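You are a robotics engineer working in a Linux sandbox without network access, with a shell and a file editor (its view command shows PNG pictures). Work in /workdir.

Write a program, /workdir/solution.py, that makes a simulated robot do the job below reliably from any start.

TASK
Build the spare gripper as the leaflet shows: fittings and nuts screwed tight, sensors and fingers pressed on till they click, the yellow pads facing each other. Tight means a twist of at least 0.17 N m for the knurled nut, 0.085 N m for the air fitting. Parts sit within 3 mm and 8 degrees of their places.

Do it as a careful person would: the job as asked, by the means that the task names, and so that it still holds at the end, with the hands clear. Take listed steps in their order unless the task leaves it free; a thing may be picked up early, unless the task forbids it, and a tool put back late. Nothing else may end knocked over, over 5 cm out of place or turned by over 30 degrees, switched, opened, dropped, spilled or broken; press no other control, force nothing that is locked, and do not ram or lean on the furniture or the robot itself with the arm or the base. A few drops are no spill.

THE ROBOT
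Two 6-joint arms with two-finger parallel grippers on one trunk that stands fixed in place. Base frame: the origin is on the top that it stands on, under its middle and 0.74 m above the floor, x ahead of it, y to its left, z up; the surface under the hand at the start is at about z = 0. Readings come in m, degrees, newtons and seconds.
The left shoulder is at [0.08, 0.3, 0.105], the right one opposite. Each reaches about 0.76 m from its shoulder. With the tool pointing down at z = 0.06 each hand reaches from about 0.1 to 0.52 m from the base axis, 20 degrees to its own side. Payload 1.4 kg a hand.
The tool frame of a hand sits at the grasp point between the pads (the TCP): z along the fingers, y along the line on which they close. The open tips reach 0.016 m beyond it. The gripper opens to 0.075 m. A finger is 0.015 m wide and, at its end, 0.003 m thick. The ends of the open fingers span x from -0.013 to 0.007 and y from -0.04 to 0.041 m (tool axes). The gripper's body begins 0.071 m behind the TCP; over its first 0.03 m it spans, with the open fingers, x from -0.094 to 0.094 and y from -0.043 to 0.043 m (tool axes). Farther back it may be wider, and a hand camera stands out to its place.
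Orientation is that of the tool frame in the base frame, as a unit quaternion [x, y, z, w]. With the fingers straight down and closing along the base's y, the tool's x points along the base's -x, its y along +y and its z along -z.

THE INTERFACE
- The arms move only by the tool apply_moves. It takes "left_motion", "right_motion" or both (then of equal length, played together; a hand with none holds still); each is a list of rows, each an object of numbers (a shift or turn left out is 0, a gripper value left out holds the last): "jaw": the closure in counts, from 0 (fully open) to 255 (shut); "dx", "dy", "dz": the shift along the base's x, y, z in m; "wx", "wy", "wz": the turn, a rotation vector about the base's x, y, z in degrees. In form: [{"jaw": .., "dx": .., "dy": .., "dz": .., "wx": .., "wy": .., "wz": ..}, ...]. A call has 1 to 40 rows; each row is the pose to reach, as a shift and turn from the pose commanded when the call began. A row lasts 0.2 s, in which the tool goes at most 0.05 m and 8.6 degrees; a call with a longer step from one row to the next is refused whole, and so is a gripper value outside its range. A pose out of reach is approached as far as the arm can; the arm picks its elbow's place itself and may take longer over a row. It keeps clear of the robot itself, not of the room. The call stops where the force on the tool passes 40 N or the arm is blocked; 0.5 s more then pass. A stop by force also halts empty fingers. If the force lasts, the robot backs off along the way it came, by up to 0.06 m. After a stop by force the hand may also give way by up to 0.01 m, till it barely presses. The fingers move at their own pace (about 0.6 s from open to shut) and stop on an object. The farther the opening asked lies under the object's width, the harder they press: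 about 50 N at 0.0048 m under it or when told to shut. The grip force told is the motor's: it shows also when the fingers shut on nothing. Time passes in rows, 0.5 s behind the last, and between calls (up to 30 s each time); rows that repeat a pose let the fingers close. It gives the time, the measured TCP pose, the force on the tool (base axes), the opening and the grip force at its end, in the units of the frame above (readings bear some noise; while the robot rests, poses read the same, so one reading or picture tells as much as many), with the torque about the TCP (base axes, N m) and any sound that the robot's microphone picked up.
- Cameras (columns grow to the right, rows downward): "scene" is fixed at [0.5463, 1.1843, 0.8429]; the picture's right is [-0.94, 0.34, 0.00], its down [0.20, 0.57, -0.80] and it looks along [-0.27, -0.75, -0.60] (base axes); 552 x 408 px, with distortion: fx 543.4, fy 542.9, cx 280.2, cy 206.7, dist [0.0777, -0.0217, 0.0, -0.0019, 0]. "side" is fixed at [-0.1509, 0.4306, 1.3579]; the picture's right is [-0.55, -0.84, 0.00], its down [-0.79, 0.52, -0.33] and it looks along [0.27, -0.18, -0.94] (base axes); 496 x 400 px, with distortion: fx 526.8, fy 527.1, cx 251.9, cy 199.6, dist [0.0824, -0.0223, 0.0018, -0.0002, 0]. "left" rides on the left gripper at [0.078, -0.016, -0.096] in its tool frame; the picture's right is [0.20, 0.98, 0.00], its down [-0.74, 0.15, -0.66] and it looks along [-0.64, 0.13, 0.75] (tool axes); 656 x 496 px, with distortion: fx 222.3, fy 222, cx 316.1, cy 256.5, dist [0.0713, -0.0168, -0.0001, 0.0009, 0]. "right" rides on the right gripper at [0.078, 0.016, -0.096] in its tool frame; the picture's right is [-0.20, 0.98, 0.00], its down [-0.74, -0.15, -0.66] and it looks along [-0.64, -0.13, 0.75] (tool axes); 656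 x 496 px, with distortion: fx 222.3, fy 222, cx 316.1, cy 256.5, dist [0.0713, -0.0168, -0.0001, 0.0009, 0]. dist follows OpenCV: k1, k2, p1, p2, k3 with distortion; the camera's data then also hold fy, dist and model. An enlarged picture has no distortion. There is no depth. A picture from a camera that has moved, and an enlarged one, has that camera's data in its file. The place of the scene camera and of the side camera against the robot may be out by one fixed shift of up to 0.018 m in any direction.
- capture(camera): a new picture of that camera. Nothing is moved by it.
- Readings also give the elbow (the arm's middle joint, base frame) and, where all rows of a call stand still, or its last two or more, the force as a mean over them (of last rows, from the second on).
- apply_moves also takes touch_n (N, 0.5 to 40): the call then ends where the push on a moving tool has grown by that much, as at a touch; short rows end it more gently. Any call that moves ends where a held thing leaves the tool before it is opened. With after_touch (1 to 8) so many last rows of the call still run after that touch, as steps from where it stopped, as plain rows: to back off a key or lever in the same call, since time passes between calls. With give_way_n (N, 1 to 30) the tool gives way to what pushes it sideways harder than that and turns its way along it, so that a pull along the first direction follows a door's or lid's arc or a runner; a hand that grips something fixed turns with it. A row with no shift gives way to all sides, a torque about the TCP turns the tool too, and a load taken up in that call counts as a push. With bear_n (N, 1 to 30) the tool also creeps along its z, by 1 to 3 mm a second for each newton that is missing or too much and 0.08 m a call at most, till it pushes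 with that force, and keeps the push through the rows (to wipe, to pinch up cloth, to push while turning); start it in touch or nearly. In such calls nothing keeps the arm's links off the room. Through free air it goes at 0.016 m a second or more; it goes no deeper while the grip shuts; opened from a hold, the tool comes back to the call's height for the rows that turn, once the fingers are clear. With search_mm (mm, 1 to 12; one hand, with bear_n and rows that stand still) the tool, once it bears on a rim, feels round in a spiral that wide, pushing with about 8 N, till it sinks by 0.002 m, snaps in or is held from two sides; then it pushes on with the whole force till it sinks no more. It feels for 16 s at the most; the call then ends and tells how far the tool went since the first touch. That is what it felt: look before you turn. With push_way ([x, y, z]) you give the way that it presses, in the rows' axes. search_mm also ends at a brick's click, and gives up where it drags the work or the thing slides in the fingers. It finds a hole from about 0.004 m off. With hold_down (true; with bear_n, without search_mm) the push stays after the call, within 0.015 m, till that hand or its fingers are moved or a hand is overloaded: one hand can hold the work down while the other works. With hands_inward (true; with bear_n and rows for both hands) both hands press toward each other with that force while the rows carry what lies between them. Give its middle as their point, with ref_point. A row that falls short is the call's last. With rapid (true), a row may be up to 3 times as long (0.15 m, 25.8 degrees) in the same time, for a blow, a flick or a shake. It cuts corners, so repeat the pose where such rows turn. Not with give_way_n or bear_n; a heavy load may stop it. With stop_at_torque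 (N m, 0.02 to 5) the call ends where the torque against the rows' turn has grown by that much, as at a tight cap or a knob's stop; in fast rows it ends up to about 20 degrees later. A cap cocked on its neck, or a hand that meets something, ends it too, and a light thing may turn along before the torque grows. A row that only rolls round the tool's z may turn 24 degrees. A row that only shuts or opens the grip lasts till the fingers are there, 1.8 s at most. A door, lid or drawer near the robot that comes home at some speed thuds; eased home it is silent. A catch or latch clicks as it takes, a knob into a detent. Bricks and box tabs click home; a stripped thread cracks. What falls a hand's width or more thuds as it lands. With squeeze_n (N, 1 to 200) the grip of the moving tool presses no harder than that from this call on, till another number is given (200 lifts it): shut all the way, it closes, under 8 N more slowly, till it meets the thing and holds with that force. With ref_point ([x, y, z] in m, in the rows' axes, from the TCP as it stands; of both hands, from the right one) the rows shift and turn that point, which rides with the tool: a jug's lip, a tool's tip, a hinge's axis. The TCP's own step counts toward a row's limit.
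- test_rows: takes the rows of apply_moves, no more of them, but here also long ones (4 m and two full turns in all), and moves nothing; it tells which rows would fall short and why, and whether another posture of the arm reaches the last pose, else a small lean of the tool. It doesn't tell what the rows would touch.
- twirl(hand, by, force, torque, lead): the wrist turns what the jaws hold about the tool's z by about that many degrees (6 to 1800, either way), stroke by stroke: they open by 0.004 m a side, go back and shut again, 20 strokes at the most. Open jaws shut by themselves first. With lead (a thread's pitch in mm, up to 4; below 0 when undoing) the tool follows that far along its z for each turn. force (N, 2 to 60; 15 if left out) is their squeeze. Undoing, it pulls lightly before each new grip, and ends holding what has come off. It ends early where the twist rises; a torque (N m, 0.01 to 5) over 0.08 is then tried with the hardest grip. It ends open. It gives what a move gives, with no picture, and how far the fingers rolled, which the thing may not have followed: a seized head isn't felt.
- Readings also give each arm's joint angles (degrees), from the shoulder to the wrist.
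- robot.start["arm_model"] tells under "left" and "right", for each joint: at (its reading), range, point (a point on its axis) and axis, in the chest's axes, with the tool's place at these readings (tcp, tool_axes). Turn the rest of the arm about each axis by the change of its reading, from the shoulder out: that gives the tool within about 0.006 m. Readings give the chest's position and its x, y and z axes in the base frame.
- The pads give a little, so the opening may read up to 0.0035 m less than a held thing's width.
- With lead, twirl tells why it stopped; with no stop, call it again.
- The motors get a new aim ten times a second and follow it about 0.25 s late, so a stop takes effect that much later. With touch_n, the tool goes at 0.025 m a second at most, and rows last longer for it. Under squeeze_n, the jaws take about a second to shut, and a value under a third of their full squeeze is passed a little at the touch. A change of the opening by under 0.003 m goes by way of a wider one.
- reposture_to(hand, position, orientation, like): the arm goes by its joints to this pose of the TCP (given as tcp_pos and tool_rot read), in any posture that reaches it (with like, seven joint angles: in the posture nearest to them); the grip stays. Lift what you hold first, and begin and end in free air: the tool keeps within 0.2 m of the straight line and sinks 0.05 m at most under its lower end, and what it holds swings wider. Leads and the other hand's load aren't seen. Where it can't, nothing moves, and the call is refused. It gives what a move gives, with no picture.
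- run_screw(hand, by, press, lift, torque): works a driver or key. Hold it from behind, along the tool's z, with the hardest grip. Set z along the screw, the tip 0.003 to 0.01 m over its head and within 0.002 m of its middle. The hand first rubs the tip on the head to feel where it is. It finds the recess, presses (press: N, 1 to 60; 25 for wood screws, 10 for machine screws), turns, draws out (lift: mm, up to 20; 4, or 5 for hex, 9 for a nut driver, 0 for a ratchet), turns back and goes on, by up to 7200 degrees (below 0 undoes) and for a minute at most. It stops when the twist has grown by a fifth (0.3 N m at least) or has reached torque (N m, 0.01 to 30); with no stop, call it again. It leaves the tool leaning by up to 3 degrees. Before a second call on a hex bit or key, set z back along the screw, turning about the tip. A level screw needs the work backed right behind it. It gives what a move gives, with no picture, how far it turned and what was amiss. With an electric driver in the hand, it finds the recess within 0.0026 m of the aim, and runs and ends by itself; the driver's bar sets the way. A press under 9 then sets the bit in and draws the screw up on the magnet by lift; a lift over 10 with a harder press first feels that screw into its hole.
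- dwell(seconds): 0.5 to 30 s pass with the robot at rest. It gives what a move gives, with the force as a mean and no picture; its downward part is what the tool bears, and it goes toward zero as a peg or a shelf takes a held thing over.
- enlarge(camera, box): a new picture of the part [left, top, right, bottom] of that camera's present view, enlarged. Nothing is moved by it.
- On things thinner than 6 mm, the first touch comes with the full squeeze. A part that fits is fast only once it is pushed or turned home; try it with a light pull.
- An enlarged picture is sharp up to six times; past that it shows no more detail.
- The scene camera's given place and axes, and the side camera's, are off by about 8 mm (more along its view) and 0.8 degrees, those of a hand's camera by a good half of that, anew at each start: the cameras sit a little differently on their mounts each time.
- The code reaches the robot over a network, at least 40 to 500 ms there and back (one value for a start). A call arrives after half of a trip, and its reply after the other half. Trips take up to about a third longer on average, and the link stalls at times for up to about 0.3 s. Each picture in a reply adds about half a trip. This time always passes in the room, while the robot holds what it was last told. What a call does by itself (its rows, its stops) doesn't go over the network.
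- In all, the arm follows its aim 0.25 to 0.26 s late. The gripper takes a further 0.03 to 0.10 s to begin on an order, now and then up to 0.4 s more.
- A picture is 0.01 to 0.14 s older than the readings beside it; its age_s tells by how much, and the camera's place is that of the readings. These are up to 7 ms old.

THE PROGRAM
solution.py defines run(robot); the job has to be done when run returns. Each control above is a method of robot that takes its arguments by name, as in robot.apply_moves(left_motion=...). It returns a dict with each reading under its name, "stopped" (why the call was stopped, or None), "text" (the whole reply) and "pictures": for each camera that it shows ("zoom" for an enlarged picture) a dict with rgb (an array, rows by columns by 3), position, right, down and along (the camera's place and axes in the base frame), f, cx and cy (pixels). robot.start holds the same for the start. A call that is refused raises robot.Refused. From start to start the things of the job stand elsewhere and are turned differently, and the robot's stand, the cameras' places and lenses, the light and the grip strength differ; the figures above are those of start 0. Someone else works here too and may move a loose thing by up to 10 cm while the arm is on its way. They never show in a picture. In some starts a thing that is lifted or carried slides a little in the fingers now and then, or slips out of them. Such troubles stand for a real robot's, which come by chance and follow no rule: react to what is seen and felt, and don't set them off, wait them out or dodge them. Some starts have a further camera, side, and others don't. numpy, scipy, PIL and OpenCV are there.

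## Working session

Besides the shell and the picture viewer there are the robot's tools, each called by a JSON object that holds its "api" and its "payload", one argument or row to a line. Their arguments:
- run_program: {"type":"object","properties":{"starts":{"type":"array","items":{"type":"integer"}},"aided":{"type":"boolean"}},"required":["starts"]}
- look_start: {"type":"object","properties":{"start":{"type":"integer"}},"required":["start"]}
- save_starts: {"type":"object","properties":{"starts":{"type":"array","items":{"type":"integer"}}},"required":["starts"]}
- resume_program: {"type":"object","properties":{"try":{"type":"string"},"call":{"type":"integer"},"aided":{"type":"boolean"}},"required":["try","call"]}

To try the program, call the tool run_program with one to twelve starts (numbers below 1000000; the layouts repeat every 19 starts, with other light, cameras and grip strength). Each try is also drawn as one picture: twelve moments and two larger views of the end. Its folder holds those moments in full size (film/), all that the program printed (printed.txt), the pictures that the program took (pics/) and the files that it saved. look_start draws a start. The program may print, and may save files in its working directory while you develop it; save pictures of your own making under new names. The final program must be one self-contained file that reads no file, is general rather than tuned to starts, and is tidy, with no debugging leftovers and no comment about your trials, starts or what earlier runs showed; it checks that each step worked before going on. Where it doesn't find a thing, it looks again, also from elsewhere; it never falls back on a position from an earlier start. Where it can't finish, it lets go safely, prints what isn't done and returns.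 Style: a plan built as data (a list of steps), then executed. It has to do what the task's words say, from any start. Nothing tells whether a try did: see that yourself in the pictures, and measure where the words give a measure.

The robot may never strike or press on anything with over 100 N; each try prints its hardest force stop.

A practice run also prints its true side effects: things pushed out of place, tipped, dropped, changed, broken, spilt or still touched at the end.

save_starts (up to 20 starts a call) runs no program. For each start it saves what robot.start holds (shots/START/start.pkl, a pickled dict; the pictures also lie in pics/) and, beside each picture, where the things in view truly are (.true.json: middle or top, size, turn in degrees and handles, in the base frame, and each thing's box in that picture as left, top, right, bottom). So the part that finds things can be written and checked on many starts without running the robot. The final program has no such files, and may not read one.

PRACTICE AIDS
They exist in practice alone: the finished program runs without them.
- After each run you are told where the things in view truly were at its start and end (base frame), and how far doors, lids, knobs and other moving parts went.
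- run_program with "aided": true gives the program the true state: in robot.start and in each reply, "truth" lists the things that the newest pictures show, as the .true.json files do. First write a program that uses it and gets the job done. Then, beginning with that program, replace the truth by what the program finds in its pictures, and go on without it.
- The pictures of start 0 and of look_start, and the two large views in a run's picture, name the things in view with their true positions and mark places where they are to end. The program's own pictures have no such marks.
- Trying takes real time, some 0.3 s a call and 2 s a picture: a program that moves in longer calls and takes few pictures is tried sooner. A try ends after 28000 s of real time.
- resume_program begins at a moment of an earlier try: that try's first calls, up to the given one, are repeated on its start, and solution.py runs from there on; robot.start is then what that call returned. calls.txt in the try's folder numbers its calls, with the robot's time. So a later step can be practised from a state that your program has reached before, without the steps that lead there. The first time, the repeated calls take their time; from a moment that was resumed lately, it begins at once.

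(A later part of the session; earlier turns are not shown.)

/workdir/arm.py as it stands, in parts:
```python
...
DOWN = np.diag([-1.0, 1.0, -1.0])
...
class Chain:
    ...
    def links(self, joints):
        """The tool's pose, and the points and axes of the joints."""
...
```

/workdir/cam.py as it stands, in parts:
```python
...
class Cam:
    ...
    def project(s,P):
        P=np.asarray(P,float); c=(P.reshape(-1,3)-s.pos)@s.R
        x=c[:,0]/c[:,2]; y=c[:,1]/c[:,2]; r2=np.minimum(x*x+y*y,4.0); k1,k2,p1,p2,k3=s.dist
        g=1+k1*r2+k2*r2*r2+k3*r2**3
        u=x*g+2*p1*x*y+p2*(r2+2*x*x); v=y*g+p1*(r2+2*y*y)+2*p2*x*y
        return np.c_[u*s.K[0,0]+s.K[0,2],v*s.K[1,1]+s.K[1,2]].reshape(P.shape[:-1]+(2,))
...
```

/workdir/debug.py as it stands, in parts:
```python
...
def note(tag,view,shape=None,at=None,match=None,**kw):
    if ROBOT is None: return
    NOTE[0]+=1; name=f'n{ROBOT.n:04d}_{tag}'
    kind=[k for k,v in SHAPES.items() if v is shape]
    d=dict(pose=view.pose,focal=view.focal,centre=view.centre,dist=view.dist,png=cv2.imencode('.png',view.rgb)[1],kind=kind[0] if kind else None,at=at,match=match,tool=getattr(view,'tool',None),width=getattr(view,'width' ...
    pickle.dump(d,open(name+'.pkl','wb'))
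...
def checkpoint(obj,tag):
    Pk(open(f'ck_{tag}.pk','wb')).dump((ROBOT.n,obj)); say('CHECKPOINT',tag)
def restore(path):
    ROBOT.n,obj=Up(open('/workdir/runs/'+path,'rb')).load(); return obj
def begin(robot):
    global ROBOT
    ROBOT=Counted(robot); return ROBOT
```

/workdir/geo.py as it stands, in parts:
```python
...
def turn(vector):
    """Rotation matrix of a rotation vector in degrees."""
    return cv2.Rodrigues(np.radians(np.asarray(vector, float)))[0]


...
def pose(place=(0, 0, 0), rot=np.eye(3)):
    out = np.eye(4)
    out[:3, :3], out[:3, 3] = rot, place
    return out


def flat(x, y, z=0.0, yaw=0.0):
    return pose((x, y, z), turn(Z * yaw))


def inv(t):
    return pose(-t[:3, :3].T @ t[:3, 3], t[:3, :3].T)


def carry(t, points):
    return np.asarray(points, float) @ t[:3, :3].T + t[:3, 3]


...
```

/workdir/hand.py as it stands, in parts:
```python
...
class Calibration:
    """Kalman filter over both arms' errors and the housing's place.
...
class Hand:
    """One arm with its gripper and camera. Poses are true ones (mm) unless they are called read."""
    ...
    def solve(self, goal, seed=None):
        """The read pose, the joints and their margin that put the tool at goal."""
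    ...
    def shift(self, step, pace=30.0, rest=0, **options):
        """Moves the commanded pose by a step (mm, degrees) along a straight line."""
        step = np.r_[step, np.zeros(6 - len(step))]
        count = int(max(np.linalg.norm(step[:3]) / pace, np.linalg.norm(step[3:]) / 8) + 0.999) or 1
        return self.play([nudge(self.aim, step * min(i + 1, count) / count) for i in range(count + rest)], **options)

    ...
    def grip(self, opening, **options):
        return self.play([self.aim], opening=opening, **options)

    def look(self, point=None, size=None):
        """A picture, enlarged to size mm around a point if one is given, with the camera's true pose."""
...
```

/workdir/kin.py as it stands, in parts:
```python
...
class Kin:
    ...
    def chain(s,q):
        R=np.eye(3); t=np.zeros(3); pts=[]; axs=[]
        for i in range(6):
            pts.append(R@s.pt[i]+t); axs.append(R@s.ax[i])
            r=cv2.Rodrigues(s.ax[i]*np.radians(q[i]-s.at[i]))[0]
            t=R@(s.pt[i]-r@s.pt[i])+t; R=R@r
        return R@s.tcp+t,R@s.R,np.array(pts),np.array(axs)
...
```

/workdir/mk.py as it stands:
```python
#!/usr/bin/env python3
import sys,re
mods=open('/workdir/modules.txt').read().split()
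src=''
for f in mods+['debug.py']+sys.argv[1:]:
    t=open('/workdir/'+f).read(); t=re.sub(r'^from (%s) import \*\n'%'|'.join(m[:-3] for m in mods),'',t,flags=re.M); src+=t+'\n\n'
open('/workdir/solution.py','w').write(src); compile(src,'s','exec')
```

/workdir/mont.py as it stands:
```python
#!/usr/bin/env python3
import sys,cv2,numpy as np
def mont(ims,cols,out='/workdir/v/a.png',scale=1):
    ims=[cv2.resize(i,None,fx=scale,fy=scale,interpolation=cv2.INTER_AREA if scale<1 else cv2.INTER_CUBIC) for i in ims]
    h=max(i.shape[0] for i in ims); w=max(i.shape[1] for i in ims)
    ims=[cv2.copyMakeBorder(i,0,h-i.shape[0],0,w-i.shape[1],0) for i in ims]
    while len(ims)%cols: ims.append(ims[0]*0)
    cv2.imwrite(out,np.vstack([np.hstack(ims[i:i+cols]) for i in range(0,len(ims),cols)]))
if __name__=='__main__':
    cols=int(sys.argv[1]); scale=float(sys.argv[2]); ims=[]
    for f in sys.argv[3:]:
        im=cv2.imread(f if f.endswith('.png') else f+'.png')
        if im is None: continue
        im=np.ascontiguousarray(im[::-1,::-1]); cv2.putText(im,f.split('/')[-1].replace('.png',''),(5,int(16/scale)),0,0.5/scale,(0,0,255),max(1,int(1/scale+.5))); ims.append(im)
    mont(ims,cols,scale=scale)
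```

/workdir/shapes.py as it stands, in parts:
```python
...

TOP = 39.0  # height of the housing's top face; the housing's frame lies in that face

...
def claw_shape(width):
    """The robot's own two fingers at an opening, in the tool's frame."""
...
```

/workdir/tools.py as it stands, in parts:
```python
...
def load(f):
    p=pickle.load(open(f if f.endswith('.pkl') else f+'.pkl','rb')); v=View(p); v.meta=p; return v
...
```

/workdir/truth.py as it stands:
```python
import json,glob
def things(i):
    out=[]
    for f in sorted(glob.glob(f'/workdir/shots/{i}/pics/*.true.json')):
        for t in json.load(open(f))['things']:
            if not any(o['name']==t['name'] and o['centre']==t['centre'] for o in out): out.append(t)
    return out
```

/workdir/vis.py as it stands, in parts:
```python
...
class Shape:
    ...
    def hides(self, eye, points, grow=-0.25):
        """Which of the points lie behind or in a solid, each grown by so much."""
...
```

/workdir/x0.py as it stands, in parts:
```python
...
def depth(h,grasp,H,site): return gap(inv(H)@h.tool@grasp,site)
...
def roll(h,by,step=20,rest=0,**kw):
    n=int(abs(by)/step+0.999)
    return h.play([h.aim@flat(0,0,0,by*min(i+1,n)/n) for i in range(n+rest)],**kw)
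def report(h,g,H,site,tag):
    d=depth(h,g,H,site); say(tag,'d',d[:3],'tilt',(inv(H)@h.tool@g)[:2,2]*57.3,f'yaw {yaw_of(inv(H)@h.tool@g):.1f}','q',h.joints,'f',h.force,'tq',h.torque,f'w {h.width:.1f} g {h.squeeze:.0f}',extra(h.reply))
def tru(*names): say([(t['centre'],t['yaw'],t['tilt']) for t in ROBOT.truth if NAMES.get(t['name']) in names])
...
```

```bash
cd /workdir; cat runs/016_start2/printed.txt | grep -v CHECK | sed 's/, (\[0.195.*//' | cut -c1-230
```

```text
[80 93s] ease d [ 1.25 -0.8  -6.58] tilt [-2.01 -2.01] yaw -45.2 q [41.5 31.8 78.  70.2 88.2 91.3] f [-5.5 -3.8 -2. ] tq [ 0.06 -0.08  0.  ] w 17.9 g 51 
[81 95s] open d [ 1.61 -0.03 -6.42] tilt [-1.67 -2.18] yaw -44.9 q [41.6 32.1 77.5 70.6 88.2 91.2] f [-0.4 -0.4  0.2] tq [ 0.   -0.01  0.02] w 34.0 g 0 
[82 97s] back d [  0.55  -1.6  -12.23] tilt [ 0.58 -0.79] yaw 74.3 q [ 49.6  44.8  57.1  78.5  88.3 -20.1] f [1.3 1.6 0.8] tq [-0.03  0.   -0.02] w 34.0 g 0 
[83 98s] fix d [ 2.77 -1.56 -4.73] tilt [ 0.17 -0.75] yaw 74.3 q [ 49.7  44.9  55.1  80.   88.3 -20. ] f [-2.5 -4.2 -2. ] tq [ 0.01 -0.07 -0.01] w 34.0 g 0 
[84 100s] shut d [ 3.33  0.4  -2.64] tilt [ 0.12 -1.01] yaw 74.3 q [ 49.8  44.9  54.6  80.6  88.  -19.9] f [-1.3 -2.2  0.5] tq [0.11 0.01 0.03] w 18.3 g 11 
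[85 102s] TURN d [ 1.04 -1.3  -2.99] tilt [-1.03 -1.69] yaw -45.2 q [41.8 32.4 76.  72.2 89.  91.6] f [1.6 1.9 1.6] tq [-0.07  0.01  0.01] w 17.4 g 12 
[86 102s] [([0.277, 0.004, 0.03], 73.0, 0), ([0.333, 0.013, 0.051], -109.0, 0)
[88 105s] back d [ 2.6  -0.9  -4.34] tilt [ 0.45 -0.4 ] yaw 74.1 q [ 49.9  44.9  55.   80.1  88.6 -19.7] f [-4.5 -5.2 -2. ] tq [ 0.06 -0.04  0.02] w 34.0 g 0 
[89 106s] fix d [ 1.97 -0.98 -5.32] tilt [ 0.45 -0.4 ] yaw 74.1 q [ 49.8  44.7  55.6  79.8  88.6 -19.7] f [2.  1.5 0.6] tq [-0.01  0.03  0.  ] w 34.0 g 0 
[90 108s] shut d [ 2.06 -0.19 -3.99] tilt [ 0.17 -0.75] yaw 74.3 q [ 49.8  44.4  55.8  79.8  88.2 -19.9] f [0.8 0.8 0.3] tq [-0.04  0.08  0.03] w 17.4 g 13 
[91 110s] TURN d [ 1.65 -0.11 -4.04] tilt [-0.84 -1.95] yaw -45.2 q [41.9 32.8 75.7 72.4 88.9 91.6] f [ 0.2  0.2 -0.3] tq [-0.04 -0.07  0.02] w 17.4 g 12 
[92 110s] [([0.277, 0.004, 0.03], 73.0, 0), ([0.333, 0.013, 0.051], 131.0, 0)
[94 113s] back d [ 4.11 -0.82 -3.02] tilt [-0.03 -0.45] yaw 74.2 q [ 49.9  44.8  54.8  80.1  88.4 -19.6] f [0.1 0.  0.3] tq [ 0.01 -0.02 -0.02] w 34.1 g 0 
[95 114s] fix d [ 0.85  0.43 -6.44] tilt [ 0.67 -0.87] yaw 74.0 q [ 49.8  44.7  56.   79.8  88.4 -19.6] f [2.3 2.6 0.3] tq [-0.01 -0.01 -0.02] w 34.1 g 0 
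[96 116s] shut d [ 0.57  0.16 -6.  ] tilt [ 0.47 -0.55] yaw 74.4 q [ 49.9  44.3  56.6  79.4  88.5 -19.9] f [1.8 1.4 1.2] tq [-0.1   0.05  0.03] w 17.4 g 14 
[97 118s] TURN d [ 2.39  1.1  -6.27] tilt [-1.42 -1.98] yaw -45.1 q [41.9 32.3 77.1 71.  88.6 91.6] f [ 1.7  1.1 -0.2] tq [ 0.02 -0.13  0.  ] w 17.4 g 14 
[98 118s] [([0.277, 0.004, 0.03], 73.0, 0), ([0.333, 0.013, 0.05], 10.0, 0)
[100 121s] back d [ 0.55 -0.3  -6.78] tilt [ 0.15 -0.59] yaw 74.1 q [ 49.7  44.1  57.1  78.9  88.4 -19.8] f [1.8 1.6 1. ] tq [-0.02  0.03  0.  ] w 34.5 g 0 
[101 122s] fix d [ 2.16 -1.08 -4.57] tilt [-0.03 -0.45] yaw 74.1 q [ 49.8  44.2  56.3  79.2  88.4 -19.8] f [-1.8 -2.2 -0.6] tq [-0.01  0.01 -0.01] w 34.5 g 0 
[102 124s] shut d [ 1.84  0.15 -5.31] tilt [ 0.19 -0.92] yaw 74.3 q [ 49.8  44.5  56.   79.5  88.1 -19.9] f [1.8 2.3 0.8] tq [0.04 0.07 0.01] w 17.2 g 13 
[103 126s] TURN d [ 1.48 -0.32 -5.8 ] tilt [-1.07 -1.92] yaw -45.3 q [41.8 32.5 76.6 71.6 88.8 91.8] f [ 0.6  1.4 -1.4] tq [-0.08 -0.03  0.02] w 17.2 g 13 
[104 126s] [([0.277, 0.004, 0.03], 73.0, 0), ([0.333, 0.013, 0.05], -110.0, 0)
[106 129s] back d [ 1.74 -0.07 -5.5 ] tilt [ 0.38 -0.49] yaw 74.3 q [ 49.9  44.4  56.2  79.5  88.5 -19.7] f [ 0.4 -0.2  0.8] tq [-0.01  0.01 -0.03] w 34.3 g 0 
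[107 130s] fix d [ 1.88 -0.25 -5.5 ] tilt [ 0.22 -0.5 ] yaw 74.3 q [ 49.9  44.4  56.2  79.4  88.5 -19.7] f [0.4 1.6 0.6] tq [ 0.02 -0.01  0.  ] w 34.3 g 0 
[108 132s] shut d [ 2.55 -0.13 -4.1 ] tilt [ 0.15 -0.59] yaw 74.3 q [ 49.9  44.4  55.8  79.7  88.4 -19.9] f [1.3 1.6 0.7] tq [-0.05  0.08  0.  ] w 17.1 g 12 
[109 134s] TURN d [ 1.26 -1.07 -4.27] tilt [-1.25 -1.66] yaw -44.9 q [41.8 32.3 76.6 71.6 88.9 91.4] f [0.  1.5 0.7] tq [-0.07 -0.12  0.03] w 17.1 g 13 
[110 134s] [([0.277, 0.004, 0.03], 73.0, 0), ([0.333, 0.013, 0.049], 130.0, 0)
[112 138s] back d [ 0.9  -0.33 -3.89] tilt [ 0.38 -0.49] yaw 74.0 q [ 49.8  44.3  56.   79.8  88.5 -19.6] f [4.8 5.2 2.4] tq [-0.02  0.1  -0.04] w 34.2 g 0 
[113 138s] fix d [ 1.22 -0.28 -4.59] tilt [ 0.29 -0.42] yaw 74.1 q [ 49.8  44.3  56.2  79.6  88.5 -19.7] f [1.8 1.1 1. ] tq [-0.07  0.07  0.03] w 34.2 g 0 
[114 140s] shut d [ 1.02  0.32 -4.71] tilt [ 0.4  -0.65] yaw 74.3 q [ 49.8  44.4  56.1  79.7  88.4 -19.8] f [-1.1 -2.1 -0.1] tq [-0.06  0.1   0.01] w 17.2 g 13 
[115 143s] TURN d [ 1.96  0.39 -4.73] tilt [-0.94 -1.94] yaw -44.9 q [42.  32.7 76.1 72.  88.9 91.5] f [ 0.2  0.1 -0.4] tq [ 0.01 -0.17  0.05] w 17.2 g 13 
[116 143s] [([0.277, 0.004, 0.03], 73.0, 0), ([0.333, 0.013, 0.049], 10.0, 0)
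[118 146s] back d [ 2.15 -1.44 -4.6 ] tilt [ 0.22 -0.51] yaw 73.9 q [ 49.7  44.6  55.6  79.8  88.5 -19.5] f [ 1.3  1.  -0.6] tq [-0.01 -0.03  0.02] w 34.2 g 0 
[119 146s] fix d [ 1.08 -0.43 -5.81] tilt [ 0.47 -0.56] yaw 73.9 q [ 49.8  44.5  56.1  79.6  88.5 -19.5] f [0.6 1.8 1.1] tq [-0.04 -0.02  0.  ] w 34.2 g 0 
[120 148s] shut d [-0.13  0.34 -5.81] tilt [ 0.72 -0.61] yaw 74.3 q [ 49.9  44.3  56.6  79.5  88.6 -19.8] f [-2.7 -3.3 -0.2] tq [ 0.05 -0.11  0.  ] w 17.4 g 14 
[121 151s] TURN d [ 2.68  1.01 -6.1 ] tilt [-1.3 -2. ] yaw -44.9 q [42.  32.5 76.7 71.4 88.6 91.6] f [ 1.8  2.6 -0.6] tq [-0.08  0.03  0.01] w 17.4 g 14 
[122 151s] [([0.276, 0.004, 0.03], 73.0, 0), ([0.333, 0.014, 0.048], -110.0, 0)
[124 154s] back d [ 3.43 -0.62 -3.11] tilt [-0.01 -0.62] yaw 74.0 q [ 49.8  44.6  55.2  79.9  88.3 -19.6] f [ 0.6 -0.2  0. ] tq [-0.02 -0.02 -0.01] w 34.6 g 0 
[125 154s] fix d [ 0.5   0.98 -6.31] tilt [ 0.42 -0.81] yaw 74.3 q [ 49.9  44.3  56.5  79.5  88.3 -19.8] f [6.8 6.  2. ] tq [-0.1   0.08  0.01] w 34.6 g 0 
[126 156s] shut d [-0.06  0.47 -5.67] tilt [ 0.31 -0.57] yaw 74.3 q [ 49.8  43.9  57.2  79.   88.4 -19.9] f [ 0.9 -0.1 -1.1] tq [-0.02  0.01 -0.03] w 17.5 g 14 
[127 159s] TURN d [ 0.77 -1.57 -5.93] tilt [-1.35 -1.41] yaw -45.4 q [41.7 32.  77.4 70.9 89.  91.7] f [1.5 1.6 0.9] tq [-0.11  0.03  0.01] w 19.0 g 11 
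[128 159s] [([0.276, 0.004, 0.03], 73.0, 0), ([0.333, 0.014, 0.048], 176.0, 0)
[130 162s] back d [ 1.47 -0.37 -5.38] tilt [ 0.04 -0.36] yaw 74.3 q [ 49.9  44.1  56.7  79.   88.6 -19.8] f [-0.6 -1.5 -0.6] tq [ 0.02  0.02 -0.01] w 33.8 g 0 
[131 163s] fix d [ 1.49 -0.38 -5.17] tilt [ 0.04 -0.36] yaw 74.3 q [ 49.9  44.   56.7  79.   88.5 -19.7] f [ 0.  -0.1  0.2] tq [0.01 0.   0.02] w 33.8 g 0 
[132 165s] shut d [ 1.02  0.41 -6.26] tilt [ 0.06 -0.52] yaw 74.4 q [ 49.9  43.9  57.2  78.8  88.3 -19.9] f [-1.2 -2.   0.6] tq [ 0.08 -0.02  0.  ] w 18.8 g 11 
[133 167s] TURN d [-5.34 -9.52 -6.41] tilt [-0.18 -0.42] yaw -46.1 q [41.1 32.1 77.  71.6 90.6 91.8] f [-1.7 -5.1 -2.2] tq [ 0.05 -0.03  0.  ] w 9.2 g 1 
[134 167s] [([0.276, 0.005, 0.03], 73.0, 0), ([0.333, 0.014, 0.048], 176.0, 0)
[136 170s] back d [-0.01 -0.23 -6.57] tilt [ 0.25 -0.83] yaw 74.2 q [ 49.7  44.   57.2  78.9  88.2 -19.9] f [ 0.3  0.1 -0.1] tq [0.02 0.   0.02] w 34.0 g 0 
[137 171s] fix d [ 2.25 -1.14 -3.56] tilt [-0.1  -0.54] yaw 74.3 q [ 49.7  44.1  56.2  79.3  88.2 -19.9] f [-0.7 -0.9 -1. ] tq [-0.01 -0.02 -0.01] w 34.0 g 0 
[138 173s] shut d [ 1.89  0.98 -4.72] tilt [ 0.42 -0.81] yaw 74.3 q [ 49.9  44.5  55.8  79.8  88.2 -19.8] f [-1.8 -4.2  0. ] tq [ 0.05 -0.01 -0.05] w 19.0 g 12 
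[139 176s] TURN d [ -8.15 -11.48  -6.25] tilt [0.82 0.  ] yaw -46.2 q [41.  32.4 76.4 72.5 91.5 91.9] f [-5.4 -4.4 -1.7] tq [-0.01 -0.06 -0.04] w 0.0 g 3 stopped in row 9 (right hand): the held thing left the tool; the commanded p
[140 176s] [([0.277, 0.005, 0.03], 74.0, 0), ([0.333, 0.016, 0.048], 177.0, 0)
[142 179s] back d [ 16.93 -19.11  -7.01] tilt [-1.65  3.19] yaw 73.7 q [ 49.5  46.4  52.7  77.7  91.1 -19.6] f [3.  4.1 0.5] tq [ 0.04 -0.08 -0.05] w 33.9 g 0 
[143 180s] fix d [ -5.86   0.98 -10.58] tilt [0.76 1.84] yaw 74.0 q [ 50.7  41.5  62.4  75.6  90.9 -18.7] f [4.8 6.1 1.3] tq [ 0.06 -0.02  0.05] w 33.9 g 0 
[144 182s] shut d [-17.95   1.9   -8.39] tilt [3.37 1.79] yaw 73.8 q [ 50.5  41.4  62.5  78.   91.8 -18.6] f [-0.9 -1.6  0.7] tq [-0.02 -0.06  0.03] w 15.3 g 9 
[145 184s] TURN d [ 2.52 20.86  0.51] tilt [-2.92 -3.47] yaw -24.3 q [43.6 32.4 75.6 71.2 86.3 72.6] f [-3.4 -2.6 -1.1] tq [ 0.09 -0.02 -0.06] w 0.0 g 0 stopped in row 9 (right hand): the held thing left the tool; the commanded po
[146 184s] [([0.28, 0.002, 0.03], 69.0, 0), ([0.337, 0.007, 0.048], 172.0, 0)
[148 187s] back d [-28.63  11.02   1.54] tilt [ 2.53 -0.08] yaw 94.0 q [ 51.8  36.   69.   77.1  89.4 -37.5] f [-0.6 -6.2  0.4] tq [ 0.04 -0.03 -0.11] w 34.1 g 1 
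[149 188s] fix d [-10.92   7.11   2.  ] tilt [ 3.4  -1.21] yaw 93.9 q [ 51.9  42.7  58.   82.7  88.7 -37.4] f [ -5.4 -10.3  -0.4] tq [ 0.04 -0.13 -0.06] w 33.5 g 0 
[150 190s] shut d [ 8.28  2.24 -0.27] tilt [-0.14  0.22] yaw 94.8 q [ 52.3  43.   57.4  79.2  88.6 -38. ] f [-2.2 -4.7  1.1] tq [-0.14 -0.06 -0.05] w 0.0 g 38 
[151 193s] TURN d [35.37  7.97 -8.82] tilt [-4.18 -2.06] yaw -24.1 q [44.5 39.5 66.1 71.9 86.9 73.2] f [ 2.7  4.4 -1.3] tq [-0.05  0.09  0.07] w 0.0 g 38 
[152 193s] [([0.29, 0.01, 0.03], 81.0, 0), ([0.345, 0.026, 0.048], -177.0, 0)
```

```bash
cd /workdir && cat > x1.py <<'EOF'
def run(robot):
    robot=begin(robot); W=restore('016_start2/ck_s6.pk')
    h=W['hands']['right']; T=W['T']; g=W['g']; H=W['H']; site=flat(25,-53.9)
    rep=lambda tag: report(h,g,H,site,tag)
    want=np.array([1.6,-.3,-5])
    h.grip(34); roll(h,-120,24,rest=1); e=want-depth(h,g,H,site)[:3]; h.shift(np.r_[H[:3,:3]@e*0.7]); h.grip(0,squeeze_n=200); rep('shut')
    roll(h,60,15,rest=2); rep('TURN'); checkpoint(W,'near')
    for i in range(14):
        roll(h,3,3,rest=2); rep('step')
        if i%3==2: note('turn',h.look(carry(H@site,(0,0,15)),60)); tru('fitting','housing')
EOF
./mk.py x0.py x1.py
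```

```text
(no output)
```

{"api": "resume_program", "payload": {
  "try": "016_start2",
  "call": 122,
  "aided": true
}}

```text
start 2: the program ran to its end; ended at 174 s after 23 calls; force stops 0; side effects: gr fitting0 is still touched; picture: runs/017_start2/film.png
truly, at the start (base frame, m): gripper housing middle [0.276, 0.004, 0.03], turned 73.0 degrees; pinion middle [0.405, -0.069, 0.013], turned 113.0 degrees; gripper cover middle [0.405, 0.227, 0.016], turned -85.0 degrees; toothed jaw middle [0.197, 0.245, 0.018], turned 4.0 degrees; dowel pin middle [0.174, -0.221, 0.014], turned -32.0 degrees; toothed jaw middle [0.457, 0.39, 0.018], turned 141.0 degrees; dowel pin middle [0.363, -0.371, 0.014], turned 20.0 degrees; gripper finger middle [0.239, 0.156, 0.034], turned 162.0 degrees; knurled nut middle [0.307, -0.135, 0.009], turned 35.0 degrees; air fitting middle [0.304, -0.191, 0.018], turned 103.0 degrees; jaw sensor middle [0.263, -0.267, 0.024], turned -92.0 degrees; gripper finger middle [0.304, 0.294, 0.034], turned -160.0 degrees; knurled nut middle [0.587, -0.25, 0.009], turned -50.0 degrees; air fitting middle [0.195, -0.32, 0.018], turned 110.0 degrees; jaw sensor middle [0.311, -0.308, 0.024], turned -47.0 degrees; pin holder middle [0.4, -0.304, 0.013], turned -110.0 degrees
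truly, at the end (base frame, m): gripper housing middle [0.272, 0.018, 0.03], turned 49.0 degrees; pinion middle [0.405, -0.069, 0.013], turned 113.0 degrees; gripper cover middle [0.405, 0.227, 0.016], turned -85.0 degrees; toothed jaw middle [0.197, 0.245, 0.018], turned 4.0 degrees; dowel pin middle [0.174, -0.221, 0.014], turned -32.0 degrees; toothed jaw middle [0.457, 0.39, 0.018], turned 141.0 degrees; dowel pin middle [0.363, -0.371, 0.014], turned 20.0 degrees; gripper finger middle [0.239, 0.156, 0.034], turned 162.0 degrees; knurled nut middle [0.307, -0.135, 0.009], turned 35.0 degrees; air fitting middle [0.328, 0.004, 0.048], turned 152.0 degrees; jaw sensor middle [0.263, -0.267, 0.024], turned -92.0 degrees; gripper finger middle [0.304, 0.294, 0.034], turned -160.0 degrees; knurled nut middle [0.587, -0.25, 0.009], turned -50.0 degrees; air fitting middle [0.195, -0.32, 0.018], turned 110.0 degrees; jaw sensor middle [0.311, -0.308, 0.024], turned -47.0 degrees; cover rest middle [0.405, 0.227, 0.006], turned -85.0 degrees
5] tq [-0.12  0.04  0.1 ] w 16.8 g 51 
[129 159s] step d [ 0.94  0.03 -5.86] tilt [ 0.21 -1.54] yaw 9.9 q [44.2 42.1 60.6 77.8 89.  38.8] f [1.1 0.8 0.2] tq [-0.11 -0.06  0.15] w 16.8 g 51 
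[130 160s] step d [ 1.11 -0.02 -5.79] tilt [ 0.09 -1.47] yaw 6.8 q [43.9 41.5 61.5 77.3 89.  41.7] f [2.4 2.9 1.2] tq [-0.13 -0.03  0.15] w 16.8 g 51 
[131 160s] [([0.277, 0.004, 0.03], 73.0, 0), ([0.333, 0.014, 0.048], -178.0, 0), ([0.195, -0.32, 0.018], 110.0, 0)]
[132 162s] step d [ 0.88  0.16 -5.84] tilt [ 0.02 -1.61] yaw 3.7 q [43.7 41.1 62.3 77.  89.  44.6] f [-0.5  0.3 -0.9] tq [-0.04 -0.09  0.1 ] w 16.8 g 51 
[133 163s] step d [ 1.08  0.14 -5.79] tilt [ 0.02 -1.5 ] yaw 0.9 q [43.6 40.6 63.1 76.6 89.1 47.3] f [0.8 0.  0.3] tq [0.02 0.01 0.13] w 16.8 g 52 
[134 164s] step d [ 0.16 -0.58 -5.92] tilt [-0.04 -1.51] yaw -1.1 q [43.3 40.1 64.  76.3 89.1 49. ] f [ 1.5  1.2 -0.4] tq [ 0.   -0.08  0.28] w 16.8 g 51 
[135 164s] [([0.277, 0.004, 0.03], 72.0, 0), ([0.333, 0.012, 0.048], 174.0, 0), ([0.195, -0.32, 0.018], 110.0, 0)]
[136 165s] step d [-1.73 -1.01 -5.95] tilt [ 0.   -1.62] yaw -4.0 q [43.  39.5 65.  76.  89.2 51.6] f [ 0.6 -0.3 -0.3] tq [ 0.09 -0.14  0.3 ] w 16.8 g 51 
[137 167s] step d [-2.69 -1.06 -5.89] tilt [ 0.23 -1.46] yaw -6.8 q [42.9 38.9 65.9 75.8 89.4 54.3] f [ 0.8  0.1 -0.2] tq [ 0.06 -0.13  0.33] w 16.8 g 51 
[138 168s] step d [-4.11 -0.92 -6.  ] tilt [ 0.27 -1.58] yaw -9.6 q [42.6 38.2 67.1 75.4 89.3 56.9] f [2.4 0.2 0.8] tq [-0.03  0.03  0.37] w 16.8 g 51 
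[139 168s] [([0.275, 0.008, 0.03], 64.0, 0), ([0.332, 0.008, 0.048], 166.0, 0), ([0.195, -0.32, 0.018], 110.0, 0)]
[140 169s] step d [-5.2  -0.17 -5.79] tilt [ 0.55 -1.78] yaw -12.5 q [42.5 38.  67.5 75.7 89.4 59.7] f [ 0.1 -1.6 -0.5] tq [ 0.17 -0.19  0.32] w 16.8 g 51 
[141 170s] step d [-6.18  0.24 -5.63] tilt [ 0.8  -1.88] yaw -15.6 q [42.4 37.5 68.3 75.8 89.5 62.4] f [ 0.  -1.4 -0.4] tq [ 0.18 -0.14  0.26] w 16.8 g 51 
[142 172s] step d [-7.1   1.5  -5.67] tilt [ 1.05 -2.01] yaw -18.6 q [42.3 36.9 69.3 75.6 89.5 65.5] f [ 1.4 -1.1  1. ] tq [ 0.15 -0.15  0.33] w 16.8 g 51 
[143 172s] [([0.273, 0.014, 0.03], 55.0, 0), ([0.33, 0.005, 0.048], 158.0, 0), ([0.195, -0.32, 0.018], 110.0, 0)]
[144 173s] step d [-8.34  2.21 -5.69] tilt [ 0.94 -1.93] yaw -21.3 q [42.1 36.1 70.7 75.1 89.5 68.1] f [ 0.9 -0.8 -0.2] tq [ 0.16 -0.12  0.31] w 16.8 g 51 
[145 174s] step d [-9.44  2.77 -5.69] tilt [ 0.94 -2.07] yaw -24.6 q [42.  35.3 72.  74.7 89.5 71.2] f [ 0.7 -1.   0.6] tq [ 0.01 -0.06  0.38] w 16.9 g 51
```

```bash
cd /workdir; cat runs/017_start2/printed.txt | grep -v CHECK | sed 's/, (\[0.195.*//' | cut -c1-230 | head -12
```

```text
[126 155s] shut d [ 0.37  0.08 -5.83] tilt [ 0.83 -0.85] yaw 74.2 q [ 49.8  44.7  55.7  80.   88.4 -19.8] f [-5.7 -5.9 -1. ] tq [ 0.13 -0.12 -0.01] w 16.8 g 51 
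[127 157s] TURN d [ 0.75 -0.3  -5.78] tilt [ 0.38 -1.47] yaw 15.6 q [44.6 43.1 58.8 78.6 88.9 33.6] f [4.1 4.6 1.1] tq [-0.11 -0.03  0.14] w 16.8 g 51 
[128 158s] step d [ 0.45  0.53 -6.  ] tilt [ 0.28 -1.52] yaw 12.2 q [44.4 42.3 60.2 78.  89.  36.8] f [-5.  -3.3  0.5] tq [-0.12  0.04  0.1 ] w 16.8 g 51 
[129 159s] step d [ 0.94  0.03 -5.86] tilt [ 0.21 -1.54] yaw 9.9 q [44.2 42.1 60.6 77.8 89.  38.8] f [1.1 0.8 0.2] tq [-0.11 -0.06  0.15] w 16.8 g 51 
[130 160s] step d [ 1.11 -0.02 -5.79] tilt [ 0.09 -1.47] yaw 6.8 q [43.9 41.5 61.5 77.3 89.  41.7] f [2.4 2.9 1.2] tq [-0.13 -0.03  0.15] w 16.8 g 51 
[131 160s] [([0.277, 0.004, 0.03], 73.0, 0), ([0.333, 0.014, 0.048], -178.0, 0)
[132 162s] step d [ 0.88  0.16 -5.84] tilt [ 0.02 -1.61] yaw 3.7 q [43.7 41.1 62.3 77.  89.  44.6] f [-0.5  0.3 -0.9] tq [-0.04 -0.09  0.1 ] w 16.8 g 51 
[133 163s] step d [ 1.08  0.14 -5.79] tilt [ 0.02 -1.5 ] yaw 0.9 q [43.6 40.6 63.1 76.6 89.1 47.3] f [0.8 0.  0.3] tq [0.02 0.01 0.13] w 16.8 g 52 
[134 164s] step d [ 0.16 -0.58 -5.92] tilt [-0.04 -1.51] yaw -1.1 q [43.3 40.1 64.  76.3 89.1 49. ] f [ 1.5  1.2 -0.4] tq [ 0.   -0.08  0.28] w 16.8 g 51 
[135 164s] [([0.277, 0.004, 0.03], 72.0, 0), ([0.333, 0.012, 0.048], 174.0, 0)
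[136 165s] step d [-1.73 -1.01 -5.95] tilt [ 0.   -1.62] yaw -4.0 q [43.  39.5 65.  76.  89.2 51.6] f [ 0.6 -0.3 -0.3] tq [ 0.09 -0.14  0.3 ] w 16.8 g 51 
[137 167s] step d [-2.69 -1.06 -5.89] tilt [ 0.23 -1.46] yaw -6.8 q [42.9 38.9 65.9 75.8 89.4 54.3] f [ 0.8  0.1 -0.2] tq [ 0.06 -0.13  0.33] w 16.8 g 51 
```

```bash
cd /workdir
cat > pl.py <<'EOF'
from truth import things
import numpy as np,cv2,collections,pickle
im=np.full((900,1500,3),255,np.uint8); P=lambda x,y:(int(750-y*1000),int(800-x*1000))
job=('pinion','gripper cover','toothed jaw','dowel pin','gripper finger','knurled nut','air fitting','jaw sensor'); c=collections.Counter()
for i in range(19):
    for t in things(i):
        x,y,_=t['centre']; n=t['name']; c[n]+=1
        if n=='gripper housing': cv2.circle(im,P(x,y),12,(0,0,255),2); cv2.putText(im,str(i),P(x,y-.014),0,.6,(0,0,255),2)
        elif n in job: cv2.circle(im,P(x,y),3,(0,0,0),-1)
        elif n!='cover rest': cv2.circle(im,P(x,y),5,(255,120,0),1); cv2.putText(im,n.split()[-1][:4]+str(i),P(x,y-.006),0,.35,(255,120,0),1)
    d=pickle.load(open(f'shots/{i}/start.pkl','rb')); print(i,list(d['pictures']),np.round(d['pictures']['scene']['position'],2),d['left_tcp_pos'],d['right_tcp_pos'],d['chest position'])
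for s in(1,-1):
    for r in(100,450,520): cv2.circle(im,P(.06,s*.3),r,(0,160,0),1)
for x in np.arange(0,.8,.1): cv2.putText(im,f'{x:.1f}',P(x,.74),0,.4,(0,0,0))
for y in np.arange(-.7,.8,.1): cv2.putText(im,f'{y:.1f}',P(-.08,y),0,.4,(0,0,0))
cv2.imwrite('v/a.png',im); print(c)
sz=collections.defaultdict(set)
for i in range(19):
    for t in things(i): sz[t['name']].add(tuple(t['size']))
print(dict(sz))
EOF
python3 pl.py
```

```text
0 ['scene', 'right', 'left', 'side'] [0.55 1.18 0.84] [0.3977, 0.2963, 0.1123] [0.3993, -0.2965, 0.119] [0.0001, -0.0001, 0.1052]
1 ['scene', 'right', 'left', 'side'] [-0.13  0.7   1.1 ] [0.3992, 0.2961, 0.1119] [0.3992, -0.2965, 0.1192] [0.0002, -0.0, 0.1048]
2 ['scene', 'right', 'left', 'side'] [-0.24  0.54  0.68] [0.3976, 0.2962, 0.1125] [0.3985, -0.2963, 0.1198] [0.0001, 0.0001, 0.1051]
3 ['scene', 'right', 'left', 'side'] [-0.46  0.8   0.82] [0.399, 0.2963, 0.1095] [0.3991, -0.2965, 0.1171] [-0.0, 0.0001, 0.105]
4 ['scene', 'right', 'left', 'side'] [0.52 0.37 0.86] [0.3987, 0.296, 0.1052] [0.3972, -0.297, 0.1261] [-0.0001, 0.0, 0.105]
5 ['scene', 'right', 'left', 'side'] [0.12 0.39 1.41] [0.397, 0.2962, 0.1107] [0.3987, -0.2971, 0.1173] [-0.0001, 0.0, 0.105]
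6 ['scene', 'right', 'left', 'side'] [-0.13  0.45  0.72] [0.3977, 0.2961, 0.1147] [0.1885, -0.6309, 0.12] [0.0, -0.0002, 0.1049]
7 ['scene', 'right', 'left', 'side'] [-0.06  0.74  0.81] [0.3987, 0.2967, 0.1123] [0.3989, -0.2965, 0.1188] [0.0, 0.0001, 0.1049]
8 ['scene', 'right', 'left', 'side'] [-0.18  0.41  0.84] [0.3986, 0.2964, 0.1244] [0.3979, -0.2964, 0.1263] [0.0001, -0.0001, 0.1048]
9 ['scene', 'right', 'left', 'side'] [0.47 0.89 1.12] [0.3971, 0.2964, 0.1116] [0.3984, -0.296, 0.1188] [-0.0, 0.0001, 0.1052]
10 ['scene', 'right', 'left', 'side'] [-0.15 -0.28  0.88] [0.3966, 0.2968, 0.112] [0.3981, -0.2968, 0.1189] [-0.0001, -0.0001, 0.1052]
11 ['scene', 'right', 'left', 'side'] [-0.3  -0.42  0.71] [0.3948, 0.2968, 0.1142] [0.3969, -0.2962, 0.1209] [0.0002, 0.0001, 0.1051]
12 ['scene', 'right', 'left', 'side'] [-0.25 -0.31  0.78] [0.3965, 0.2967, 0.1124] [0.399, -0.296, 0.1191] [-0.0, 0.0001, 0.1051]
13 ['scene', 'right', 'left', 'side'] [-0.25  0.66  0.62] [0.3976, 0.2965, 0.1126] [0.3987, -0.2963, 0.1187] [0.0, -0.0002, 0.105]
14 ['scene', 'right', 'left', 'side'] [-0.3  -0.34  0.82] [0.3984, 0.2964, 0.1118] [0.3992, -0.2964, 0.1188] [-0.0, 0.0001, 0.1051]
15 ['scene', 'right', 'left', 'side'] [-0.07  0.    0.61] [0.3994, 0.2963, 0.1086] [0.3981, -0.2967, 0.1188] [-0.0001, -0.0001, 0.1049]
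16 ['scene', 'right', 'left', 'side'] [-0.33 -0.45  0.69] [0.3988, 0.2964, 0.1121] [0.3995, -0.2969, 0.119] [-0.0001, -0.0001, 0.105]
17 ['scene', 'right', 'left', 'side'] [-0.2  -0.27  0.82] [0.3967, 0.2963, 0.1214] [0.3975, -0.2969, 0.1268] [0.0, -0.0001, 0.1049]
18 ['scene', 'right', 'left', 'side'] [-0.24  0.59  0.59] [0.3995, 0.2961, 0.1084] [0.3984, -0.2966, 0.1189] [-0.0, 0.0001, 0.105]
Counter({'toothed jaw': 38, 'dowel pin': 38, 'gripper finger': 38, 'knurled nut': 38, 'air fitting': 38, 'jaw sensor': 38, 'gripper housing': 19, 'pinion': 19, 'gripper cover': 19, 'cover rest': 12, 'pin holder': 5, 'orange load plug': 1, 'yellow load plug': 1})
{'gripper housing': {(0.17, 0.133, 0.06)}, 'pinion': {(0.02, 0.02, 0.026)}, 'gripper cover': {(0.17, 0.056, 0.008)}, 'toothed jaw': {(0.076, 0.014, 0.036)}, 'dowel pin': {(0.01, 0.01, 0.028)}, 'gripper finger': {(0.021, 0.037, 0.068)}, 'knurled nut': {(0.024, 0.024, 0.018)}, 'air fitting': {(0.021, 0.018, 0.036)}, 'jaw sensor': {(0.016, 0.016, 0.047)}, 'cover rest': {(0.13, 0.068, 0.012)}, 'pin holder': {(0.132, 0.084, 0.026)}, 'orange load plug': {(0.032, 0.016, 0.042)}, 'yellow load plug': {(0.032, 0.016, 0.042)}}
```

View /workdir/v/a.png

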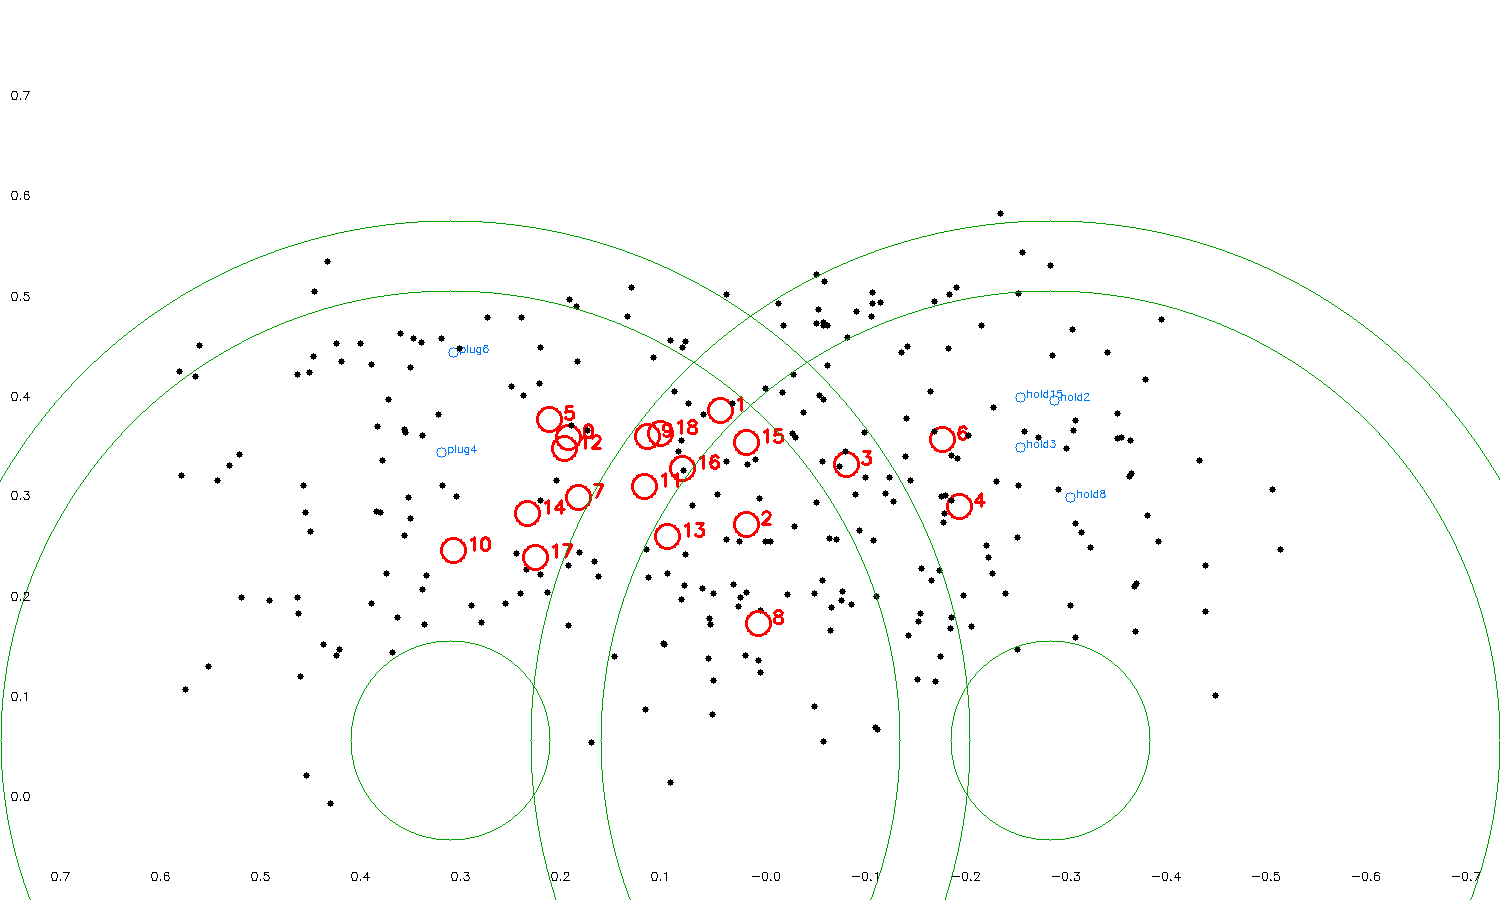

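```bash
cd /workdir && sed -i 's/^TOP = 39.0/TOP = 38.0/' shapes.py && cat > cov.py <<'EOF'
import pickle,sys
from hand import *
np.set_printoptions(precision=1,suppress=True,linewidth=200)
d=pickle.load(open('shots/2/start.pkl','rb'))
class R: start=d
cal=Calibration(); hands={s:Hand(R,s,cal) for s in('left','right')}
def at_tool(p,yaw,lean=0): return pose(p,turn(Z*yaw)@turn(-Y*lean)@DOWN)
h=hands['left']
for r in(140,170,200,250,300,350,400):
    row=[]
    for lean in(0,10,20,30,40):
        z=max([z for z in range(60,500,10) if h.chain.solve(at_tool((60+r,300,z),0,lean))[1]>2] or [0]); row.append((lean,z,round(h.chain.solve(at_tool((60+r,300,z),0,lean))[0][1])))
    print(r,row)
xs,ys=np.meshgrid(np.arange(650,-60,-5),np.arange(750,-750,-5),indexing='ij'); P=np.stack([xs,ys,0*xs],-1).reshape(-1,3).astype(float)
best=np.zeros(len(P)); cnt=np.zeros(len(P)); claws=claw_shape(75)
box=eval(sys.argv[2])
for s,h in hands.items():
    for b,r,z,lean in eval(sys.argv[1]):
        b=b*(1 if s=='left' else -1)
        t=at_tool(h.chain.points[0]*(1,1,0)+turn(Z*b)@(r,0,z),b,lean); q,m=h.chain.solve(t); v=h.lens; v.pose=t@h.seat
        if s=='left': print(b,q,m,v.pose[:3,3],h.chain.links(q)[1][2])
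        ok=np.ones(len(P),bool)
        for up in(0,40):
            Q=P+(0,0,up); px=v.project(Q); dep=(Q-v.pose[:3,3])@v.pose[:3,2]
            ok&=(px>box[:2]).all(1)&(px<box[2:]).all(1)&(dep>0)&~claws.hides(carry(inv(t),v.pose[:3,3]),carry(inv(t),Q),2)
        res=ok*222/np.maximum(dep,1)*656/(box[2]-box[0]); best=np.maximum(best,res); cnt+=res>0.6
im=np.vstack([cv2.applyColorMap(np.clip(a,0,255).astype(np.uint8).reshape(xs.shape),cv2.COLORMAP_JET) for a in(best*128,cnt*64)]); im=cv2.resize(im,None,fx=3,fy=3,interpolation=0)
from truth import things
for i in range(19):
    for t in things(i):
        for o in(0,len(xs)*3): cv2.circle(im,(int((750-t['centre'][1]*1000)*.6),o+int((650-t['centre'][0]*1000)*.6)),2,(255,255,255),-1)
cv2.imwrite('v/a.png',im)
EOF
python3 cov.py "[(95,170,170,0),(30,170,170,0),(-30,170,170,0),(-70,300,220,20),(-25,300,220,20),(20,300,220,20),(65,300,220,20)]" "(108,0,548,333)"
```

```text
140 [(0, 150, -19), (10, 180, -26), (20, 210, -32), (30, 240, -37), (40, 290, -39)]
170 [(0, 160, -12), (10, 190, -19), (20, 220, -26), (30, 260, -30), (40, 310, -31)]
200 [(0, 170, -5), (10, 200, -13), (20, 240, -18), (30, 280, -22), (40, 320, -25)]
250 [(0, 170, 5), (10, 210, -1), (20, 250, -7), (30, 290, -11), (40, 340, -13)]
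300 [(0, 160, 17), (10, 200, 9), (20, 250, 4), (30, 300, 1), (40, 340, -3)]
350 [(0, 130, 28), (10, 190, 21), (20, 240, 15), (30, 290, 11), (40, 340, 8)]
400 [(0, 100, 41), (10, 160, 32), (20, 220, 26), (30, 270, 21), (40, 330, 21)]
95 [-95.  -11.8 104.8  86.9  90.   -0. ] 1.0716520205803874 [ 68.  393.1 266.2] [ 63.1 266.3 363.6]
30 [-30.  -11.8 104.8  86.9  90.   -0. ] 1.0716520205803874 [147.8 332.2 266.2] [ 30.8 283.1 363.6]
-30 [ 30.  -11.8 104.8  86.9  90.   -0. ] 1.0716520205803874 [131.8 240.2 266.2] [ 30.7 317.  363.6]
-70 [70.   0.9 81.5 77.6 90.   0. ] 10.418446954753719 [111.3 112.5 283.7] [ 68.3 277.4 369.1]
-25 [25.   0.9 81.5 77.6 90.   0. ] 10.418446954753733 [229.  203.7 283.7] [ 82.  289.8 369.1]
20 [-20.    0.9  81.5  77.6  90.    0. ] 10.418446954753719 [247.7 351.3 283.7] [ 82.8 308.3 369.1]
65 [-65.    0.9  81.5  77.6  90.    0. ] 10.418446954753719 [156.5 469.  283.7] [ 70.4 322.  369.1]
```

View /workdir/v/a.png

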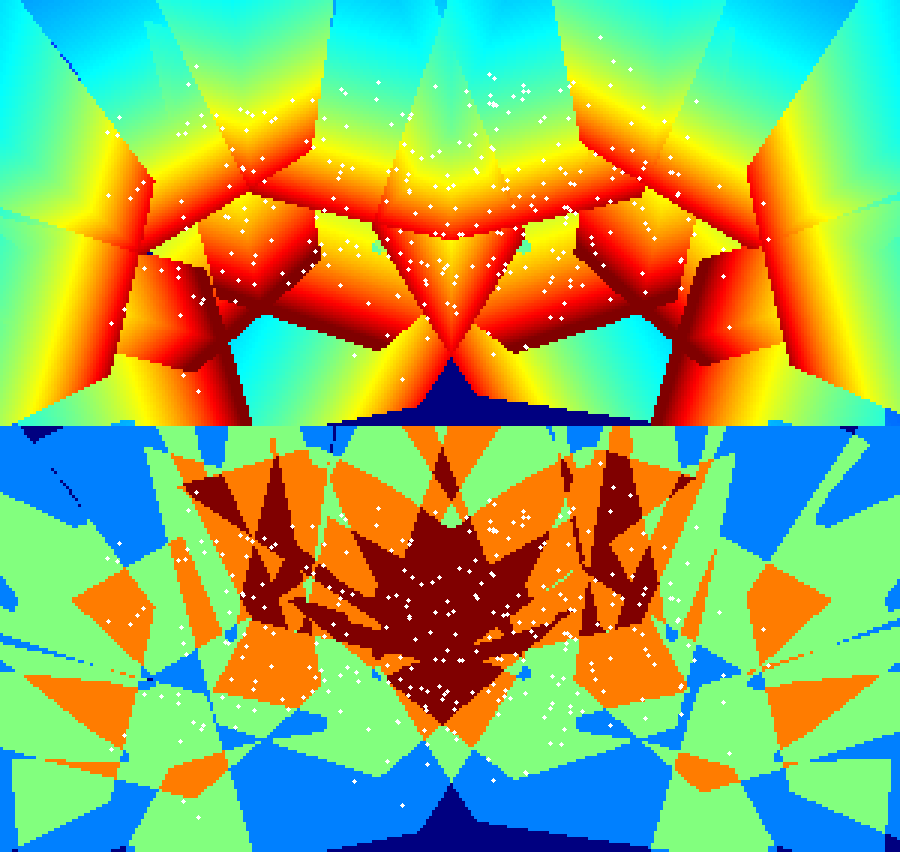

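```bash
cd /workdir && python3 - <<'EOF'
import pickle,cv2,numpy as np
from mont import mont
ims=[]
for i in range(19):
    d=pickle.load(open(f'shots/{i}/start.pkl','rb')); im=np.ascontiguousarray(d['pictures']['scene']['rgb'][:,:,::-1]); im=cv2.resize(im,(460,340)); cv2.putText(im,str(i),(5,22),0,.8,(0,255,255),2); ims.append(im)
mont(ims,4,scale=1)
EOF
```

```text
(no output)
```

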